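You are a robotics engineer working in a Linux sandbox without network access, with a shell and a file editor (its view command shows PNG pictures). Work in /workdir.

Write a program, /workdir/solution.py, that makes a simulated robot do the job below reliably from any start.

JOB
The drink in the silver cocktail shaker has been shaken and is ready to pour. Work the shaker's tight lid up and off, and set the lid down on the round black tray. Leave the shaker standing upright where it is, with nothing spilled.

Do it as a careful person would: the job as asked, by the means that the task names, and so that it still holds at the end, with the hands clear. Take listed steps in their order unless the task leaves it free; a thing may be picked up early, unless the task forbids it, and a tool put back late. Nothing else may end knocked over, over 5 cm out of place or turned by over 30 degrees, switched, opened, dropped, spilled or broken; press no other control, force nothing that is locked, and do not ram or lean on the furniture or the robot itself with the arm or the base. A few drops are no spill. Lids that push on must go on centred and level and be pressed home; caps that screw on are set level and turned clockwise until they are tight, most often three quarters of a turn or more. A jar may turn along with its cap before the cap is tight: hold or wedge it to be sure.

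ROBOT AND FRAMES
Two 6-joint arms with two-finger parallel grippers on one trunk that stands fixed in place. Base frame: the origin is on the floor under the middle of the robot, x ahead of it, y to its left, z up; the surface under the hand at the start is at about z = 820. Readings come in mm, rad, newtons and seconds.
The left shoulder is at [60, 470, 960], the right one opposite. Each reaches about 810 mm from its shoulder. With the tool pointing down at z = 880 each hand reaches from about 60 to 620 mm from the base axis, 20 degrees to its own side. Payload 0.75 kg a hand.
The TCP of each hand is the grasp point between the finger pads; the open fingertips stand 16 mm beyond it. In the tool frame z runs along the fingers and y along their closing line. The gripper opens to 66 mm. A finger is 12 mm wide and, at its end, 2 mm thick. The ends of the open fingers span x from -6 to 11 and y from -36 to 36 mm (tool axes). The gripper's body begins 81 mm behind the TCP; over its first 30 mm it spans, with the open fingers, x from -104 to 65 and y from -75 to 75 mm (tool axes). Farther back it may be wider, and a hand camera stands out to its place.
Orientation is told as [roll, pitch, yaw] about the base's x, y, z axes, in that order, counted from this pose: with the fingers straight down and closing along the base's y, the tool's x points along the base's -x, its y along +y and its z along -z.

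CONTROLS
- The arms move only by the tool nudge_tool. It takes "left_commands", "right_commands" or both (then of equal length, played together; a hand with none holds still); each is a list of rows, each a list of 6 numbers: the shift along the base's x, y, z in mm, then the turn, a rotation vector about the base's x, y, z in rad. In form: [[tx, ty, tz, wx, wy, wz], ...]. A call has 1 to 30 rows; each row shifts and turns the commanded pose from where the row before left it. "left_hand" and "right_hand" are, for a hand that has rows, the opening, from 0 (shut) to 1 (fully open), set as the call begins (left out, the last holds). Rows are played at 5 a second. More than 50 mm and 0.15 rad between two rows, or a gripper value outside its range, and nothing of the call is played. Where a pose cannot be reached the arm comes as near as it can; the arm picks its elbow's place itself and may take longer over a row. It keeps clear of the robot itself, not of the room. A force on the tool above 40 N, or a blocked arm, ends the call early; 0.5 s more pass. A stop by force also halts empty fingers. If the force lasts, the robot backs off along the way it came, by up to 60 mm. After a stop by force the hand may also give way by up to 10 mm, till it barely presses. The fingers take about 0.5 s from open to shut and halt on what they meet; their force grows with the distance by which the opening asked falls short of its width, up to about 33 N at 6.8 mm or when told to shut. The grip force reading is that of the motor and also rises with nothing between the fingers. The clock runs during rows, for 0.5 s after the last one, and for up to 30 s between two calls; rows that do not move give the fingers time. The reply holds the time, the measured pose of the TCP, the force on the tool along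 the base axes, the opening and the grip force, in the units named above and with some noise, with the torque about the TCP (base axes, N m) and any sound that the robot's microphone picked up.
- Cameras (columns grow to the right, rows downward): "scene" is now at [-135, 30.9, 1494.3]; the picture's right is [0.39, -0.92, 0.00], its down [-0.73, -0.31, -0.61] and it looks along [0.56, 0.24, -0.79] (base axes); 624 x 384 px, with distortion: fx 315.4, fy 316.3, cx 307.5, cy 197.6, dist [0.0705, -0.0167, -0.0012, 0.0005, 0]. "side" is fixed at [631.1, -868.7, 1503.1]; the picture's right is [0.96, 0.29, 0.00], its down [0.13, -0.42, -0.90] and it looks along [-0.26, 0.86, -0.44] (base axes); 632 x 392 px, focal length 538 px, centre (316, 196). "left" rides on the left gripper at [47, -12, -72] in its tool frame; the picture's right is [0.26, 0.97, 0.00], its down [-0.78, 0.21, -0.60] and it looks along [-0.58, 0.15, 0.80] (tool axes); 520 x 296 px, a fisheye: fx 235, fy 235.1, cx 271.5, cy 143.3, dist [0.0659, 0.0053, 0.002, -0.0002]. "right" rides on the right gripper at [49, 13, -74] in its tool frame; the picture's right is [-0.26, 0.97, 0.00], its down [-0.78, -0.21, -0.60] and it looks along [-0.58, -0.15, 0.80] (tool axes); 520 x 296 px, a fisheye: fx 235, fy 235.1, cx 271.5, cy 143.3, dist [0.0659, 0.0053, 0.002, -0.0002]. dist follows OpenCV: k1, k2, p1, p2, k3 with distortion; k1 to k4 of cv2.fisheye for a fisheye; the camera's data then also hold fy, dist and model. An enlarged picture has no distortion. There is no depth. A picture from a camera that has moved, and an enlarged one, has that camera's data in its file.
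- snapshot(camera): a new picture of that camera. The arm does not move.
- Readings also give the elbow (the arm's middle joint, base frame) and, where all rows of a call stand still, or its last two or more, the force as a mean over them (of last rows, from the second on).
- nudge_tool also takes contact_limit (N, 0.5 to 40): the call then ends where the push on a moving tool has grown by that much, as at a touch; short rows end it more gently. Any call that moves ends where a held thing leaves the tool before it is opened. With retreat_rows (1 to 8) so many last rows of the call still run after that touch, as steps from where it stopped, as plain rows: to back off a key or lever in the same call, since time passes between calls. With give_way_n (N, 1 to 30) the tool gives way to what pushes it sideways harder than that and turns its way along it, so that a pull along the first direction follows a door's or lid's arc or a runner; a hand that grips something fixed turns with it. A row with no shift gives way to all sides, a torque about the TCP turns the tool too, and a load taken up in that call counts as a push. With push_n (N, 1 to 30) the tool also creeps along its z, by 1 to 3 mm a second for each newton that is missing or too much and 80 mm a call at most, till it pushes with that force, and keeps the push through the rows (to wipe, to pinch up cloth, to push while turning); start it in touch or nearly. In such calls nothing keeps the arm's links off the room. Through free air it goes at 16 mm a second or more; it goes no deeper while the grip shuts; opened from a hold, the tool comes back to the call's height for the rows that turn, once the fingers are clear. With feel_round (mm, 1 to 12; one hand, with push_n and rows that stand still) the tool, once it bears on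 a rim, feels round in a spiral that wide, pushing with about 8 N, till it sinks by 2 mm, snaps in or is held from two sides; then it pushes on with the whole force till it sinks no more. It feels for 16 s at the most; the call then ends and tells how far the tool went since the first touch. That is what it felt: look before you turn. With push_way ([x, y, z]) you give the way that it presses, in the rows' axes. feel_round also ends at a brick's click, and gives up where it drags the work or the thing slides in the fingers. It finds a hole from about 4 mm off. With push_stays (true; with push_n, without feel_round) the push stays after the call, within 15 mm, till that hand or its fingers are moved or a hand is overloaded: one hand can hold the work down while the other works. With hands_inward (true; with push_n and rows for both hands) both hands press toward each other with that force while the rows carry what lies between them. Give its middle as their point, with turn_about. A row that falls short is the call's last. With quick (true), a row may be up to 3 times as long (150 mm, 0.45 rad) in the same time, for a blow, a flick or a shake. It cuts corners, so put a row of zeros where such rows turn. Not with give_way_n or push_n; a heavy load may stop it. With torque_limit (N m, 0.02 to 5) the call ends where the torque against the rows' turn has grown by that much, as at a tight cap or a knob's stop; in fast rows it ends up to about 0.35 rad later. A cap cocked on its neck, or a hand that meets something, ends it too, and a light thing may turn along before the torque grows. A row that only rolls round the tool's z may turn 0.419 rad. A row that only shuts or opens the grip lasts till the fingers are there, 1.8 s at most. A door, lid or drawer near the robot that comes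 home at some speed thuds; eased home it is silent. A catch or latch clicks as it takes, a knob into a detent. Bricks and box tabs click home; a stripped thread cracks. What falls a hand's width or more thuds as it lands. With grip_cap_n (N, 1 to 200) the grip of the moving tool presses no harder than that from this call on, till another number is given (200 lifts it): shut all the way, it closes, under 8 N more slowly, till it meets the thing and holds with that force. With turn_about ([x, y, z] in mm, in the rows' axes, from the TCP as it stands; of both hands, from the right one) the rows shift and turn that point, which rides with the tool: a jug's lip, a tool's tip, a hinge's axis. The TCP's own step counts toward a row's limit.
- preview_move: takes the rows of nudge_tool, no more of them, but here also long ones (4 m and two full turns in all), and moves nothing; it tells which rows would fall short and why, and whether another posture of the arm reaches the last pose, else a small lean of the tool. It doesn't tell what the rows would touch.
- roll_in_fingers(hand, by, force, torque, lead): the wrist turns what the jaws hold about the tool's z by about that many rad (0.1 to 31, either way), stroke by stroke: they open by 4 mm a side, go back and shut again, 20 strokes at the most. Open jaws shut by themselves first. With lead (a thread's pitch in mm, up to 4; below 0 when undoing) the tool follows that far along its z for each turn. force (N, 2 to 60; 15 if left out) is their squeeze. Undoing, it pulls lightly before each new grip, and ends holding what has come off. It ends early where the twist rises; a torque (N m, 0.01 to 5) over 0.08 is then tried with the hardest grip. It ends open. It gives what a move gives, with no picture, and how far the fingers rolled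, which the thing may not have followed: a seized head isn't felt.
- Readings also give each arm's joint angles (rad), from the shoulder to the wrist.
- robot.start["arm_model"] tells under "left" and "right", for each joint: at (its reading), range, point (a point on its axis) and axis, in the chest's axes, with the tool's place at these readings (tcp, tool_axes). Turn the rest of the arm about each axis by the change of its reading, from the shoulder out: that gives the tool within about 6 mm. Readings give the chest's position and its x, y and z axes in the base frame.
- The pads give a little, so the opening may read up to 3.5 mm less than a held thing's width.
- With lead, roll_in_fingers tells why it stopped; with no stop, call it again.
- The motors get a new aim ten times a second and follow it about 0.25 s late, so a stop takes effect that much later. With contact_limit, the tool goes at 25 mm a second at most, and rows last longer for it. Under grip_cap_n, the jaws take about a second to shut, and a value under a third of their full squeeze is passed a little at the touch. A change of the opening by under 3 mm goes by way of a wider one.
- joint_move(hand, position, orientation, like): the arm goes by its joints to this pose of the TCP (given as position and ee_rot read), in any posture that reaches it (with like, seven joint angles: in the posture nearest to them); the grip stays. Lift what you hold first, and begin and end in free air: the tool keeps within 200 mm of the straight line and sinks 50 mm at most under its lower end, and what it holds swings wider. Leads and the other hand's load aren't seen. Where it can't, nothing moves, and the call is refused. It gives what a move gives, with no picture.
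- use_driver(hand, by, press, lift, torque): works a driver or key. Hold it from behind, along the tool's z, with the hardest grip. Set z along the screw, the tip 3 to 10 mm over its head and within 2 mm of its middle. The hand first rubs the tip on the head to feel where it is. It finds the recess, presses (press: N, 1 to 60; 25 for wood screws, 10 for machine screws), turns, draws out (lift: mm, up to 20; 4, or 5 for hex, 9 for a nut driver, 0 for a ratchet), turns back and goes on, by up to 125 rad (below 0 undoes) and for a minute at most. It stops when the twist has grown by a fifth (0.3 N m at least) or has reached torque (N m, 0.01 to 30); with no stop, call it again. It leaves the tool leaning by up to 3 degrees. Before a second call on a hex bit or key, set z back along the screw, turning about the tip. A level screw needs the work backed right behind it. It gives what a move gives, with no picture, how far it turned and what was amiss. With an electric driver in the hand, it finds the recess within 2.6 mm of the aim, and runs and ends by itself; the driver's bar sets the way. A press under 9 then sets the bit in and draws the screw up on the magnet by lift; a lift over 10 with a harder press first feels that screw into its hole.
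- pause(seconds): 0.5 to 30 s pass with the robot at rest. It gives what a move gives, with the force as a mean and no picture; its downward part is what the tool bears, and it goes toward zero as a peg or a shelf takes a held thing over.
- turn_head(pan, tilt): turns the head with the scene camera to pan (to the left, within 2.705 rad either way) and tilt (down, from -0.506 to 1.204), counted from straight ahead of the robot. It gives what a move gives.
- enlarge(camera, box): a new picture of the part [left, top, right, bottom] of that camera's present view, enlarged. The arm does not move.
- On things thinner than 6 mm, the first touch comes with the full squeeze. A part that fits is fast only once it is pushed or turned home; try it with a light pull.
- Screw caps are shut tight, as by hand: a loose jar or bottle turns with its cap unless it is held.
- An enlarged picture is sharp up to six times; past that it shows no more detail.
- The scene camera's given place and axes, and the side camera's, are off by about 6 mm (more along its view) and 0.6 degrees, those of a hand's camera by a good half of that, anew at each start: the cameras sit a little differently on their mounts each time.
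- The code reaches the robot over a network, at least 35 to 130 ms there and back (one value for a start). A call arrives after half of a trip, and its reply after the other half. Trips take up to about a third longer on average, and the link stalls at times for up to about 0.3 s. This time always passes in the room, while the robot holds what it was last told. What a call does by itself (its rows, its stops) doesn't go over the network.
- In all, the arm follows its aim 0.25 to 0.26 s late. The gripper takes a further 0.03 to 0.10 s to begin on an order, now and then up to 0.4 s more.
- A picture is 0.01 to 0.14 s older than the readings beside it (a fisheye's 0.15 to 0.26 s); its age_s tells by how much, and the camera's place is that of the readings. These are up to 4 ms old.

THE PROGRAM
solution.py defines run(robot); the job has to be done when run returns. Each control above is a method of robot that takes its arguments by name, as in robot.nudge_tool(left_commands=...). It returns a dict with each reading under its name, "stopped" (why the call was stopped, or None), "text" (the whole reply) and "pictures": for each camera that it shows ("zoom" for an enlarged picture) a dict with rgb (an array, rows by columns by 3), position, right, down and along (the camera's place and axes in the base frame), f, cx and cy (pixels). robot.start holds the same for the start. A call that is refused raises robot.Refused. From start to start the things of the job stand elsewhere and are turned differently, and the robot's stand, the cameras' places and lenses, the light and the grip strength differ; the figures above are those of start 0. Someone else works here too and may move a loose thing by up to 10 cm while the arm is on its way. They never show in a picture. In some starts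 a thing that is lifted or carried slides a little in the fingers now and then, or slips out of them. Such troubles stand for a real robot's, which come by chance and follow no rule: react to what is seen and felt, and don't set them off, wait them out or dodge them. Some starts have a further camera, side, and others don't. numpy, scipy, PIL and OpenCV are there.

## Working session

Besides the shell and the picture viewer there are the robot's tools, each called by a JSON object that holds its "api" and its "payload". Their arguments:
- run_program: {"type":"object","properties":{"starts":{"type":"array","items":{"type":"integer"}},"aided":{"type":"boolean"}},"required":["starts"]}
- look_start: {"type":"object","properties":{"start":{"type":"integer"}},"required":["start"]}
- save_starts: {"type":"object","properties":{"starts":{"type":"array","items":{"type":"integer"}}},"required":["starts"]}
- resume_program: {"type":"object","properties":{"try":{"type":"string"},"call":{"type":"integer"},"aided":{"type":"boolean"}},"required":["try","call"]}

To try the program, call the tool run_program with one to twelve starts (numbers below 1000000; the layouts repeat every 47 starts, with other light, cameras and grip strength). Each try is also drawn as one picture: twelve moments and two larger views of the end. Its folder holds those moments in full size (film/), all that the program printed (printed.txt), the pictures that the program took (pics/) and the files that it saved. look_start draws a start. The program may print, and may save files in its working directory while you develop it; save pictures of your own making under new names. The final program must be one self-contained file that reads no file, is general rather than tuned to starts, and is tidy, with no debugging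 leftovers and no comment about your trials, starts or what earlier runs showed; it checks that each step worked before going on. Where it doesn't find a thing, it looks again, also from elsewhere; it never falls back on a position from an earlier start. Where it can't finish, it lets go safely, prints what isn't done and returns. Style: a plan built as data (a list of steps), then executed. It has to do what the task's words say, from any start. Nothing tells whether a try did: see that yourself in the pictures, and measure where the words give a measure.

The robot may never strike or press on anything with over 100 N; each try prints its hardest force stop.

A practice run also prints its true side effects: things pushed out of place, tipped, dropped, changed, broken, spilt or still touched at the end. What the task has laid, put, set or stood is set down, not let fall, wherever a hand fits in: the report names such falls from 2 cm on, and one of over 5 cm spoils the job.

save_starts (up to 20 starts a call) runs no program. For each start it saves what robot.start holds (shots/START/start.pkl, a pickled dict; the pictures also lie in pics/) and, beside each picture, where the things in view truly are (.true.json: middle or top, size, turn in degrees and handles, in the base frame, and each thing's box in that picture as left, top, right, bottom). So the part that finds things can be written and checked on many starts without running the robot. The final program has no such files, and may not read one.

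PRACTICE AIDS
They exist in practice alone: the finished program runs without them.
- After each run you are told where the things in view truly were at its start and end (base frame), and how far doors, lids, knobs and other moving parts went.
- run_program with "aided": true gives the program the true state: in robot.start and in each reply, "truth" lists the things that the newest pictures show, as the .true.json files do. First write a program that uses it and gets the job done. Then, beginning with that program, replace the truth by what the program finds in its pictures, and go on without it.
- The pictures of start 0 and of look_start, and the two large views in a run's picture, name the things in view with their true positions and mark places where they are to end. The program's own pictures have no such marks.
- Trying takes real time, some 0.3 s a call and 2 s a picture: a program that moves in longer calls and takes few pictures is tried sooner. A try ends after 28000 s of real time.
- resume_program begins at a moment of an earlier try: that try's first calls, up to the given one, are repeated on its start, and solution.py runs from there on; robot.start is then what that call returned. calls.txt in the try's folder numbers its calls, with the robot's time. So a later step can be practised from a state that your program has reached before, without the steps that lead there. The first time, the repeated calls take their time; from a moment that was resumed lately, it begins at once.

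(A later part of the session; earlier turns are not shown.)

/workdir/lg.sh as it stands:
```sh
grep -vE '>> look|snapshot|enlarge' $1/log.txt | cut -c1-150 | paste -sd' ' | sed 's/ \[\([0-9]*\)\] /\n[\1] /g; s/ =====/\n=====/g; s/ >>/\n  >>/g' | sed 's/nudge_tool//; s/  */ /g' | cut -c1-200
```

```bash
cd /workdir && for s in 6 19; do sh lg.sh runs/034_start$s | grep -B4 -m1 REFUSED | cut -c1-220; done; sh lg.sh runs/034_start3 | grep -E "=====|any|STOP|spots|grip " | cut -c1-200 | tail -32
```

```text
[81] joint_move t=144.2 l c[ 390. 470. 1160.] p[ 392.3 468.6 1148.5] F[ 5.6 -1.5 -0.3] w65.7 g0.1 q[ 0. 57. -0.]
===== face_lid
 >> grip 27.5 1 0 cost 0.27 lid [460.2 299.6 829.4] [ 6. 18. 98.]
[82] joint_move t=146.1 l c[ 355.6 323.3 1160. ] p[ 358.5 323.5 1148.6] F[ 1.3 0.8 -5.9] w65.7 g0.0 q[ 0. 57. 14.]
[83] joint_move REFUSED it found no way there; nothing moved
 >> fit 0.295 [426.3 294.7 853.3] d [-3.7 -0.3 4.3] tilt [-1.1 0. ]
===== face_lid
 >> grip 30.0 1 0 cost 0.16 lid [426.7 294.7 828.3] [ -2. 0. 100.]
[76] joint_move t=116.3 l c[ 358.1 328.5 1160. ] p[ 357.8 330.8 1156.2] F[-5.3 3.9 -5.6] w66.1 g0.0 q[ 0. 57. -1.]
[77] joint_move REFUSED it found no way there; nothing moved
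===== release_shaker
===== stand_back
===== take_stock
===== face_lid
 >> grip 50.0 1 0 cost 0.19 lid [628. 232.8 830.4] [ -2. -1. 100.]
===== grip_lid
===== lift_lid
===== clear_shaker
===== carry_lid
[97] t=148.8 STOP=stopped in row 5 (left hand): the held thing left the tool; the commanded pose is now the measured one l c[27. 85.8 35.8] p[670. 326.2 958.7] F[ 1.9 -0.3 1.5] w0.0 g24.3 q[ 0. 37. 2.
===== SETBACK in carry_lid stopped in row 5 (left hand): the held thing left the tool; the commanded pose is now the measured one PRINT Could not carry the lid to the tray: stopped in row 5 (left hand
===== stand_back
===== take_stock
===== face_lid
 >> grip 50.0 1 0 cost 0.16 lid [658.7 312. 826.9] [ 1. -0. 100.]
===== grip_lid
===== lift_lid
===== SETBACK in lift_lid the lid is not in the fingers PRINT Could not lift the lid: the lid is not in the fingers
===== stand_back
[125] t=191.5 STOP=stopped in row 1 (left hand): the held thing left the tool; the commanded pose is now the measured one l c[ -2.1 -0. -30.2] p[672.3 322.8 925.6] F[11.8 -2.9 3. ] w0.0 g22.8 q[ 0. 35
===== SETBACK in stand_back stopped in row 1 (left hand): the held thing left the tool; the commanded pose is now the measured one PRINT Could not stand back: stopped in row 1 (left hand): the held th
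===== stand_back
===== take_stock
===== face_lid
 >> grip 50.0 1 0 cost 0.2 lid [658.1 315.2 829.5] [ -3. -1. 100.]
===== grip_lid
===== lift_lid
===== clear_shaker
===== carry_lid
===== set_lid_down
===== stand_back
===== take_stock
```

```bash
cd /workdir; ls; wc -l p_*.py core.py; cat p_head.py
```

```text
G.pkl
base.py
cand_029.py
core.py
core_v1.py
core_v2.py
core_v3.py
ctl.py
data.py
dbg.py
dd.py
e1.py
e2.py
fits.py
kin.py
lg.sh
lidfits.pkl
looks.py
lv.py
mc.pkl
mk.sh
p_head.py
p_job.py
p_robot.py
pics
prof.py
pull.py
q.py
rel.py
res.pkl
res2.pkl
rs.sh
runs
shots
solution.py
start0
stiff.py
summ.py
t1.py
t10.py
t11.py
t12.py
t13.py
t14.py
t15.py
t16.py
t17.py
t18.py
t19.py
t2.py
t20.py
t21.py
t22.py
t3.py
t4.py
t5.py
t6.py
t7.py
t8.py
t9.py
tab.py
trk.py
vis.py
viz.py
x1.py
x2.py
x2.tpl
x3.py
x4.py
x5.py
x6.py
  328 p_head.py
  504 p_job.py
  221 p_robot.py
 1053 core.py
 2106 total
"""Take the lid off a cocktail shaker and set it down on the round tray.

The right hand holds the shaker at its foot, the only place narrow enough for
the gripper. The left hand works the lid off by its knob and takes it to the
tray. Things are found by fitting their outlines to the edges in a picture.
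Lengths are in mm, angles in rad.
"""
from collections import namedtuple

import cv2
import numpy as np
from scipy.spatial.transform import Rotation

UP = np.array([0., 0., 1.])
LEVEL = np.eye(3)
COUNTER = 820.
SEEN, SURE = .14, .21  # how well an outline must fit a picture
ASTRAY = 12.  # how far the shaker may end from where it stood
ROUNDS = 12  # how often the robot takes stock and plans

# A round thing: stretches of its wall, its sharp rings and the inner corner of a recess
# in its foot, as (height, radius), and the height of the part whose place matters most.
Shape = namedtuple('Shape', 'walls rings recesses pivot')
Place = namedtuple('Place', 'foot axes score')
Pose = namedtuple('Pose', 'position axes')
Step = namedtuple('Step', 'name action')

BODY = [(4, 31.2), (80, 35.6), (155.5, 40.8)]
DOME = [(4.5, 43.1), (10, 42.7), (15, 41.3), (21, 38.6), (27, 34.5), (32.4, 28), (34.6, 22), (35.5, 16.5)]
KNOB = [(35.5, 16.8), (55, 16.8)]
LID_RINGS = [(1.8, 44.6), (57, 15.2)]
LID_SEAT = 156.
KNOB_BASE = 35.5
TRAY_FLOOR = 4.


def raised(profile, by):
    return [(height + by, radius) for height, radius in profile]


LID = Shape([DOME, KNOB], LID_RINGS, [(10, 41.3)], 25)
SHAKER = Shape([BODY, raised(DOME, LID_SEAT), raised(KNOB, LID_SEAT)],
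               [(.8, 29.8)] + raised(LID_RINGS, LID_SEAT), [], 80)
OPEN_SHAKER = Shape([BODY + [(165, 41.3)]], [(.8, 29.8), (165, 41.3)], [], 80)
MOUTH = Shape([[(-16, 39.6), (9, 41.3)]], [(9, 41.3)], [], 9)
TRAY = Shape([[(2, 165), (22, 175)]], [(24, 175)], [], 20)


class Setback(Exception):
    """A step did not have the result that it should."""


# ---------------------------------------------------------------- geometry

def unit(vector):
    return vector / np.linalg.norm(vector, axis=-1, keepdims=True)


def rotation(vector):
    return Rotation.from_rotvec(vector).as_matrix()


def turn_between(start, end):
    return Rotation.from_matrix(end @ start.T).as_rotvec()


def level_distance(a, b):
    return np.linalg.norm((a - b)[:2])


def is_upright(axes):
    return axes[2, 2] > .7


def middle_of(lid):
    return lid.foot + lid.axes[:, 2] * LID.pivot


def is_on_shaker(lid):
    return lid.foot[2] > COUNTER + 100


def rest_height(axes):
    """How high the lid's foot is over a surface on which the lid rests with these axes."""
    height, radius = np.vstack([DOME, KNOB, LID_RINGS]).T
    return max(radius * np.hypot(*axes[:2, 2]) - height * axes[2, 2]) + 1.8


def pointing(yaw, pitch):
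    """Tool axes with the fingers along yaw, dipped by pitch, and closing level."""
    z = np.array([np.cos(yaw) * np.cos(pitch), np.sin(yaw) * np.cos(pitch), -np.sin(pitch)])
    y = np.array([-np.sin(yaw), np.cos(yaw), 0])
    return np.c_[np.cross(y, z), y, z]


# ------------------------------------------------------------------ vision

def project(picture, points):
    axes = np.float32([picture['right'], picture['down'], picture['along']])
    local = (np.float32(points) - np.float32(picture['position'])) @ axes.T
    depth = np.maximum(local[..., 2], 1.)
    a, b = local[..., 0] / depth, local[..., 1] / depth
    if picture.get('model') == 'radial':
        k1, k2, p1, p2, k3 = picture['dist']
        r2 = np.minimum(a * a + b * b, 3.)
        gain = 1 + r2 * (k1 + r2 * (k2 + r2 * k3))
        a, b = (a * gain + 2 * p1 * a * b + p2 * (r2 + 2 * a * a),
                b * gain + p1 * (r2 + 2 * b * b) + 2 * p2 * a * b)
    return np.float32(np.stack([picture['cx'] - .5 + picture['f'] * a,
                                picture['cy'] - .5 + picture.get('fy', picture['f']) * b], -1))


def circle(height, radius, start, gap):
    angle = start + np.linspace(0, 2 * np.pi, int(2 * np.pi * radius / gap), endpoint=False)
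    cosine, sine, zero = np.cos(angle), np.sin(angle), 0 * angle
    return np.c_[radius * cosine, radius * sine, height + zero], np.c_[-sine, cosine, zero]


def outline(shape, eye, gap):
    """Points, gap apart, and tangents of the edges that a shape shows to an eye (its own frame)."""
    distance, bearing = np.hypot(*eye[:2]), np.arctan2(eye[1], eye[0])
    points, tangents = [], []
    for wall in map(np.array, shape.walls):
        arc = np.r_[0, np.cumsum(np.hypot(*np.diff(wall, axis=0).T))]
        along = np.linspace(0, arc[-1], 400)
        before, here, after = (np.array([np.interp(along + d, arc, column) for column in wall.T])
                               for d in (-3, 0, 3))
        (height, radius), (rise, flare) = here, after - before
        cosine = (radius - flare / np.maximum(rise, 1e-3) * (height - eye[2])) / distance
        grazed = abs(cosine) < 1
        if not grazed.any():
            continue
        for side in (-1, 1):
            angle = bearing + side * np.arccos(np.clip(cosine, -1, 1))
            point = np.c_[radius * np.cos(angle), radius * np.sin(angle), height][grazed]
            normal = np.c_[rise * np.cos(angle), rise * np.sin(angle), -flare][grazed]
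            tangent = unit(np.cross(normal, point - eye))
            length = np.r_[0, np.cumsum(abs((np.diff(point, axis=0) * tangent[1:]).sum(1)))]
            marks = np.arange(min(gap / 2, length[-1]), length[-1] + 1e-9, gap)
            keep = np.unique(np.searchsorted(length, marks))
            points.append(point[keep])
            tangents.append(tangent[keep])
    for height, radius in shape.rings:
        point, tangent = circle(height, radius, bearing, gap)
        points.append(point)
        tangents.append(tangent)
    points, tangents, solid = np.vstack(points), np.vstack(tangents), np.vstack(shape.walls)
    rays = points[:, None] + unit(eye - points)[:, None] * np.geomspace(2, 220, 40)[:, None]
    inside = np.interp(rays[..., 2], solid[:, 0], solid[:, 1], left=0, right=0) - 1.5
    shown = (np.hypot(rays[..., 0], rays[..., 1]) >= inside).all(1)
    points, tangents = points[shown], tangents[shown]
    for height, radius in shape.recesses * int(eye[2] < 0):
        point, tangent = circle(height, radius, bearing, gap)
        shown = np.hypot(*(point + (eye - point) * height / (height - eye[2])).T[:2]) < radius + 1
        points, tangents = np.vstack([points, point[shown]]), np.vstack([tangents, tangent[shown]])
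    return points, tangents


def edge_field(picture, sigma=1.1):
    """Thin edges, coded by their direction alone: on polished steel contrast tells little."""
    grey = cv2.GaussianBlur(np.sqrt(np.float32(picture['rgb']).mean(2) + 8) * 16, (0, 0), sigma)
    gx, gy = cv2.Sobel(grey, -1, 1, 0, scale=1 / 8), cv2.Sobel(grey, -1, 0, 1, scale=1 / 8)
    slope = np.hypot(gx, gy) + 1e-6
    v, u = np.indices(slope.shape, np.float32)
    beside = [cv2.remap(slope, u + s * gx / slope, v + s * gy / slope, cv2.INTER_LINEAR) for s in (-1, 1)]
    weight = (slope >= np.maximum(*beside)) * slope ** 2 / (slope ** 2 + 1.5 ** 2) * picture.get('mask', 1)
    weight[:3] = weight[-3:] = weight[:, :3] = weight[:, -3:] = 0
    angle = np.arctan2(gy, gx)
    return np.float32(np.dstack([weight * wave(n * angle) for n in (2, 4) for wave in (np.cos, np.sin)]))


def soften(field, blur):
    near, far = (cv2.GaussianBlur(field, (0, 0), sigma) for sigma in (blur, 3 * blur + 2))
    return (near - .7 * far) * blur * 1.8


def agreement(picture, field, points, tangents):
    """How well each of several outlines lies along the picture's edges."""
    pixels = project(picture, points)
    dx, dy = np.moveaxis(project(picture, points + tangents) - pixels, -1, 0)
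    square = dx * dx + dy * dy + 1e-9
    c, s = (dy * dy - dx * dx) / square, -2 * dx * dy / square
    found = cv2.remap(field, pixels[..., 0], pixels[..., 1], cv2.INTER_LINEAR, borderValue=0)
    return (.6 * (found[..., 0] * c + found[..., 1] * s)
            + .4 * (found[..., 2] * (c * c - s * s) + found[..., 3] * 2 * c * s)).mean(1)


def peaks(points, scores, apart):
    """The three best of many scored points, each some way from the others."""
    scores, places = scores.copy(), []
    for _ in range(3):
        best = scores.argmax()
        places.append(Place(points[best], LEVEL, scores[best]))
        scores[np.linalg.norm(points - points[best], axis=1) < apart] = -1
    return places


def search(picture, shape, height, middle, half):
    """The likeliest places of an upright shape with its foot at this height in a rectangle about middle."""
    field = soften(edge_field(picture, .8), 1.3)
    tile = np.stack(np.meshgrid(*[np.arange(-50, 50, 5)] * 2, [0]), -1).reshape(-1, 3)
    feet, scores = [], []
    for dx in np.arange(50 - half[0], half[0], 100):
        for dy in np.arange(50 - half[1], half[1], 100):
            centre = np.array([middle[0] + dx, middle[1] + dy, height])
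            points, tangents = outline(shape, picture['position'] - centre, 6)
            feet.append(centre + tile)
            scores.append(agreement(picture, field, points + feet[-1][:, None], tangents[None]))
    return peaks(np.vstack(feet), np.concatenate(scores), 45)


# Rounds of a fit, coarse to fine: blur (px), gap (mm), new trials, trials kept.
FIT_ROUNDS = [(6, 7, 0, 300), (5, 7, 6000, 200), (3.5, 6, 5000, 100), (2.5, 5, 4000, 60), (1.8, 4, 3000, 30),
              (1.3, 3, 2000, 10), (1, 2, 800, 4), (1, 2, 800, 1), (.9, 2, 600, 1)]


def fit(picture, shape, guess, shift, lean):
    """The place of a shape, given a guess that may be off by about shift and lean."""
    rng = np.random.default_rng(0)
    field = edge_field(picture)
    pivot = UP * shape.pivot
    centre = guess.foot + guess.axes @ pivot
    sight = centre - picture['position']
    pixel = np.linalg.norm(sight) / picture['f']
    spread = np.r_[np.ones(3) * shift, lean, lean]

    def placed(trials):
        axes = guess.axes @ rotation(np.c_[trials[:, 3:], np.zeros(len(trials))])
        return centre + trials[:, :3] - axes @ pivot, axes

    trials = np.vstack([np.zeros(5), rng.uniform(-2, 2, (12000, 5)) * spread])
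    for blur, gap, new, kept in FIT_ROUNDS:
        steps = rng.normal(size=(new, 5)) * [1, 1, 1, 1 / 60, 1 / 60] * rng.uniform(.15, 1, (new, 1))
        steps[:, :3] += unit(sight) * rng.normal(size=(new, 1)) * 2
        steps = np.clip(steps * blur * pixel, -spread, spread)
        trials = np.vstack([trials, trials[rng.integers(len(trials), size=new)] + steps])
        feet, axes = placed(trials)
        points, tangents = map(np.float32, outline(shape, (picture['position'] - feet[0]) @ axes[0], gap))
        turns, soft = np.float32(axes).transpose(0, 2, 1), soften(field, blur)
        scores = np.concatenate([
            agreement(picture, soft, points @ turns[part] + np.float32(feet[part, None]), tangents @ turns[part])
            for part in np.array_split(np.arange(len(trials)), 6)])
        order = np.argsort(.002 * ((trials / spread) ** 2).sum(1) - scores)[:kept]
        trials = trials[order]
    foot, axes = feet[order[0]], axes[order[0]]
    pixels = project(picture, points @ axes.T + foot)[None]
    mask = picture.get('mask', np.ones(field.shape[:2], np.uint8))
    in_view = cv2.remap(mask, pixels[..., 0], pixels[..., 1], cv2.INTER_NEAREST, borderValue=0).mean()
    return Place(foot, axes, float(scores[order[0]] / max(in_view, .5)))


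# The ways a loose lid comes to rest: upright, leaning, on its side, on its knob.
ATTITUDES = [rotation(UP * heading) @ rotation([0, tilt, 0])
             for tilt, count in [(0, 1), (.5, 6), (2.13, 12), (np.pi, 1)]
             for heading in np.linspace(0, 2 * np.pi, count, endpoint=False)]


def lid_likeness(picture, lid):
    """A lid's place, scored without the edges of any one direction, so that no straight line passes for it."""
    points, tangents = outline(LID, (picture['position'] - lid.foot) @ lid.axes, 2)
    points, tangents = points @ lid.axes.T + lid.foot, tangents @ lid.axes.T
    scores = agreement(picture, soften(edge_field(picture), 1.2), points[:, None], tangents[:, None])
    pixels = project(picture, points)
    directions = np.arctan2(*(project(picture, points + tangents) - pixels).T)
    kept = abs(np.sin(directions - np.arange(0, np.pi, np.pi / 12)[:, None])) > .42
    return lid._replace(score=float((kept @ scores / np.maximum(kept.sum(1), 15)).min()))


def fit_any_way_up(picture, middle):
    """The lid's place near middle; of fits that are about as good, one in which it can rest."""
    places = []
    for axes in ATTITUDES:
        guess = Place(middle - axes[:, 2] * LID.pivot, axes, 0)
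        place = lid_likeness(picture, fit(picture, LID, guess, [28, 28, 12], .13))
        places.append(place._replace(score=place.score - .1 * abs(place.axes[2, 2] - axes[2, 2])))
    return max(places, key=lambda place: place.score)


def changed_spots(earlier, picture, shaker, middle, half):
    """Lid-sized spots on the counter, the shaker aside, where two pictures differ by more than a slight shift."""
    then, now = (cv2.GaussianBlur(np.sqrt(np.float32(p['rgb']) + 8), (0, 0), 1) for p in (earlier, picture))
    near = np.ones((5, 5))
    excess = np.maximum(now - cv2.dilate(then, near), cv2.erode(then, near) - now).max(2)
    changed = cv2.morphologyEx(np.float32(excess > .5), cv2.MORPH_OPEN, np.ones((3, 3)))
    points = outline(SHAKER, picture['position'] - shaker.foot, 6)[0] * [1.3, 1.3, 1.03] + shaker.foot
    cv2.fillConvexPoly(changed, cv2.convexHull(np.int32(project(picture, points))), 0)
    x, y = np.meshgrid(*[np.arange(at - by, at + by, 5) for at, by in zip(middle, half)])
    grid = np.dstack([x, y, np.full(x.shape, COUNTER + 30)])
    share = cv2.GaussianBlur(cv2.remap(changed, project(picture, grid), None, cv2.INTER_LINEAR), (0, 0), 7)
    return [spot.foot for spot in peaks(grid.reshape(-1, 3), share.ravel(), 110) if spot.score > .17]


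# One finger in tool axes, y counted from its pad: edges (from, to, samples) and corners.
FINGER_EDGES = [((7.4, 0, 16), (-2.4, 0, 16), 10), ((-2.4, 0, 16), (-10.6, 0, -25), 20),
                ((7.4, 1.8, 16), (13.4, 11.2, -10), 20), ((7.4, 0, 16), (13.8, 0, -10), 8)]
FINGER_HULL = [(8.2, -.8, 16.5), (-3.2, -.8, 16.5), (8.2, 2.6, 16.5), (-15, -.8, -40),
               (21, -.8, -35), (21, 21, -35), (-15, 21, -35)]


def on_fingers(points, width):
    return [(np.array(points) + [0, width / 2, 0]) * [1, side, 1] for side in (-1, 1)]


def mount_error(picture, position, axes, width):
    """How far, in tool axes, a hand's camera sees its own fingers from where they should be."""
    points, tangents = [], []
    for start, end, samples in FINGER_EDGES:
        for a, b in on_fingers([start, end], width):
            points.append(a + (b - a) * np.linspace(.05, .95, samples)[:, None])
            tangents.append(np.tile(unit(b - a), (samples, 1)))
    points, tangents = np.vstack(points) @ axes.T + position, np.vstack(tangents) @ axes.T
    rng, field = np.random.default_rng(0), edge_field(picture)
    trials = rng.uniform(-12, 12, (6000, 3))
    for blur, kept, step in [(5, 60, 2), (3, 20, 1.2), (2, 5, .6), (1, 1, .3), (1, 1, .1), (1, 1, 0)]:
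        scores = agreement(picture, soften(field, blur), points + (trials @ axes.T)[:, None], tangents[None])
        best = trials[np.argsort(-scores)[:kept]]
        trials = np.vstack([best, best[rng.integers(kept, size=1500)] + rng.normal(size=(1500, 3)) * step])
    return best[0], float(scores.max())


def finger_mask(picture, position, axes, width):
    mask = np.ones(picture['rgb'].shape[:2], np.uint8)
    for hull in on_fingers(FINGER_HULL, width):
        pixels = project(picture, hull @ axes.T + position).clip(-5000, 5000)
        cv2.fillConvexPoly(mask, cv2.convexHull(np.int32(pixels)), 0)
    return mask
```

```bash
cd /workdir; cat p_robot.py
```

```text
# ------------------------------------------------------------------- robot

READ_AXES = np.diag([-1., 1., -1.])


class Link:
    """The robot, its latest readings, and the poses that its soft arms are told to hold."""

    def __init__(self, robot):
        self.robot = robot
        self.readings = robot.start
        self.aims = {}

    def pose(self, hand):
        turn = Rotation.from_euler('xyz', self.readings[f'{hand}_ee_rot']).as_matrix()
        return Pose(np.array(self.readings[f'{hand}_position']), turn @ READ_AXES)

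    def call(self, control, **arguments):
        try:
            return getattr(self.robot, control)(**arguments)
        except self.robot.Refused as refusal:
            raise Setback(f'{control} was refused: {refusal}')

    def act(self, control, **arguments):
        self.readings = self.call(control, **arguments)
        stop = self.readings['stopped']
        if stop:
            for hand in self.aims:
                moved = f'{hand}_commands' in arguments or arguments.get('hand') == hand
                if moved or f'({hand} hand)' in stop or 'left the tool' in stop:
                    self.aims[hand] = self.pose(hand)
            raise Setback(stop)

    def snapshot(self, camera):
        return self.call('snapshot', camera=camera)['pictures'][camera]

    def enlarge(self, camera, box):
        return self.call('enlarge', camera=camera, box=box)['pictures']['zoom']


class Arm:
    """One arm: its reach, its moves, and what its hand's camera sees."""
    UPPER, FORE, TOOL, CRANK = 306., 300., 200., .196
    SPARE, BEND = 20., .35
    VIEW = [123, 0, 419, 296]
    # The way in to a grip, in tool axes: along it the hand's camera keeps the target in sight.
    WAY = np.array([-np.sin(.44), 0, np.cos(.44)])

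    def __init__(self, link, name):
        self.link, self.name = link, name
        self.side = 1 if name == 'left' else -1
        self.shoulder = np.array([60., 470. * self.side, 960.])
        self.close_by = False
        self.mount, self.mount_score = np.zeros(3), 0.
        link.aims[name] = link.pose(name)

    @property
    def position(self):
        return self.link.pose(self.name).position

    @property
    def axes(self):
        return self.link.pose(self.name).axes

    @property
    def width(self):
        return self.link.readings[f'{self.name}_width']

    def bearing(self, point):
        return np.arctan2(*(point - self.shoulder)[1::-1])

    def outward(self, point):
        return unit((point - self.shoulder) * [1, 1, 0])

    def across(self, point):
        return pointing(self.bearing(point), 0)[:, 1]

    def in_plane(self, position, axes):
        """The pose with the fingers turned into the arm's plane: the wrist then never flips."""
        across = self.across(position)
        return Pose(position, rotation(np.cross(across, axes[:, 2]) * (axes[:, 2] @ across)) @ axes)

    def posture(self, pose):
        """Rough joint angles for a pose, elbow up, and the reach that the arm has to spare."""
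        wrist = pose.position - self.TOOL * pose.axes[:, 2]
        heading, full = self.bearing(wrist), self.UPPER + self.FORE
        span = np.linalg.norm(wrist - self.shoulder)
        rise = np.arcsin((wrist - self.shoulder)[2] / span)
        fold = np.arccos(min(span / full, 1))
        down, _, ahead = pose.axes[:, 2] @ pointing(heading, fold - rise)
        roll = np.arctan2(*self.across(wrist) @ pose.axes[:, :2])
        return [-self.side * heading, np.pi / 2 - rise - fold - self.CRANK, 0., 2 * fold + self.CRANK,
                0., np.arctan2(down, ahead), -self.side * roll], full - span

    def strain(self, pose):
        """How ill a pose suits the arm: it is unsteady near full stretch and with a straight wrist."""
        joints, spare = self.posture(pose)
        return (max(self.SPARE - spare, 0) / 5 + max(self.BEND - abs(joints[5]), 0) * 10
                + max(abs(joints[6]) - 2.8, 0) * 40)

    def stand_off(self, pose, distance):
        """A pose on the way in to a grip, dipped further where the wrist would be straight."""
        for dip in np.arange(0, .6, .03):
            axes = rotation(self.across(pose.position) * dip) @ pose.axes
            station = self.in_plane(pose.position - distance * axes @ self.WAY, axes)
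            if self.posture(station)[0][5] > min(self.BEND, self.posture(pose)[0][5]):
                break
        return station

    def travel(self, pose):
        orientation = Rotation.from_matrix(pose.axes @ READ_AXES).as_euler('xyz')
        self.link.act('joint_move', hand=self.name, position=pose.position.tolist(),
                      orientation=orientation.tolist(), like=[float(angle) for angle in self.posture(pose)[0]])
        self.link.aims[self.name] = pose

    def rows(self, shift=(0, 0, 0), turn=(0, 0, 0), count=1, rest=1):
        """Rows for a move, which the aim is taken to have made."""
        rows = []
        for _ in range(count):
            old = self.link.aims[self.name]
            new = self.in_plane(old.position + np.divide(shift, count), rotation(np.divide(turn, count)) @ old.axes)
            rows.append(np.r_[new.position - old.position, turn_between(old.axes, new.axes)].tolist())
            self.link.aims[self.name] = new
        return {f'{self.name}_commands': rows + [[0.] * 6] * rest}

    def nudge(self, shift, turn=(0, 0, 0), step=25.):
        count = int(max(np.linalg.norm(shift) / step, np.linalg.norm(turn) / .1)) + 1
        self.link.act('nudge_tool', **self.rows(shift, turn, min(count, 29)))

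    def reach(self, pose, slack, step=25., tries=4):
        """Go to a pose and make up for what the soft joints fall short; slack is ahead, aside and up."""
        frame = rotation(UP * self.bearing(pose.position))
        self.nudge(pose.position - self.position, turn_between(self.axes, pose.axes), step)
        for _ in range(tries):
            miss, turn = (pose.position - self.position) @ frame, turn_between(self.axes, pose.axes)
            off, askew = abs(miss) > slack, np.linalg.norm(turn) > .03
            if not (off.any() or askew):
                return
            self.nudge(frame @ (miss * off), turn * askew, step)
        if (abs((pose.position - self.position) @ frame) - slack).max() > 10:
            raise Setback(f'the {self.name} hand did not get to its place')

    def set_opening(self, opening):
        self.link.act('nudge_tool', **self.rows(count=0, rest=5), **{f'{self.name}_hand': opening})

    def lower_to_rest(self, lowest):
        """Sink until the hand no longer follows, as what it holds is borne."""
        heights = [self.position[2]]
        while len(heights) < 4 or heights[-4] - heights[-1] > 6:
            if heights[-1] < lowest:
                raise Setback('the lid met nothing to rest on')
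            self.nudge(-5 * UP, step=3)
            heights.append(self.position[2])

    def bearing_down(self, pose, depth):
        """The shift and turn of the aim at which the soft joints keep a pose and press straight down."""
        aim = self.link.aims[self.name]
        position = pose.position - depth * (UP + .35 * self.outward(pose.position))
        axes = rotation(.003 * depth * self.across(pose.position)) @ pose.axes
        return position - aim.position, turn_between(aim.axes, axes)

    def ease_off(self):
        """Aim just so far over the hand as it sags, so that it neither pushes nor pulls."""
        self.nudge(*self.bearing_down(self.link.pose(self.name), -6), step=6)

    def leave(self):
        """Let go and leave the way the hand came, the aim lifted through the joints' friction."""
        if not self.close_by:
            return
        self.ease_off()
        self.set_opening(1)
        way, stretch = self.axes @ self.WAY, max(level_distance(self.position, self.shoulder) - 620, 0)
        self.nudge(*self.bearing_down(self.link.pose(self.name), -12))
        self.nudge(-25 * way + (22 + .14 * stretch) * UP, step=6)
        self.nudge(-70 * way + 35 * UP)
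        self.close_by = False

    def tucked(self, bearing):
        return Pose(self.shoulder + rotation(UP * bearing) @ [330, 0, 200], pointing(bearing, .8))

    def come_to(self, pose):
        """Go to a pose from above, swinging round and rolling the hand where there is room for it."""
        if self.position[2] < 1050:
            self.travel(Pose(self.tucked(self.bearing(self.position)).position, self.axes))
        position, axes = self.tucked(self.bearing(pose.position))
        self.travel(Pose(position, axes @ rotation(UP * np.arctan2(*self.across(position) @ pose.axes[:, :2]))))
        self.travel(pose)

    def park(self):
        if np.linalg.norm(self.position - self.tucked(0).position) < 30:
            return
        if self.position[2] < 1050:
            self.travel(self.tucked(self.bearing(self.position)))
        self.travel(self.tucked(0))

    def look(self):
        """A picture from the hand's camera, its place corrected and the fingers masked."""
        picture = self.link.enlarge(self.name, self.VIEW)
        hand = self.position, self.axes, self.width
        if self.width > 65 and self.mount_score < .3:
            mount, score = mount_error(picture, *hand)
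            if score > self.mount_score:
                self.mount, self.mount_score = mount, score
        picture = dict(picture, position=picture['position'] - self.axes @ self.mount)
        return dict(picture, mask=finger_mask(picture, *hand))

    def see(self, shape, guess, shift, lean):
        """Where the hand's camera sees a thing, in the terms of this arm's readings."""
        picture = self.look()
        for doubt, needed in [((shift, lean), SEEN), ((shift + 15, lean + .03), SEEN + .03)]:
            place = fit(picture, shape, guess, *doubt)
            if place.score > needed:
                return place
        raise Setback(f'the {self.name} hand does not see what it is to grip')

    def see_again(self, shape, place):
        """A small correction from close by, where the thing fills the picture and may not be made out."""
        now = fit(self.look(), shape, place, 3, .015)
        return now if now.score > SEEN and np.linalg.norm(now.foot - place.foot) < 4 else place
```

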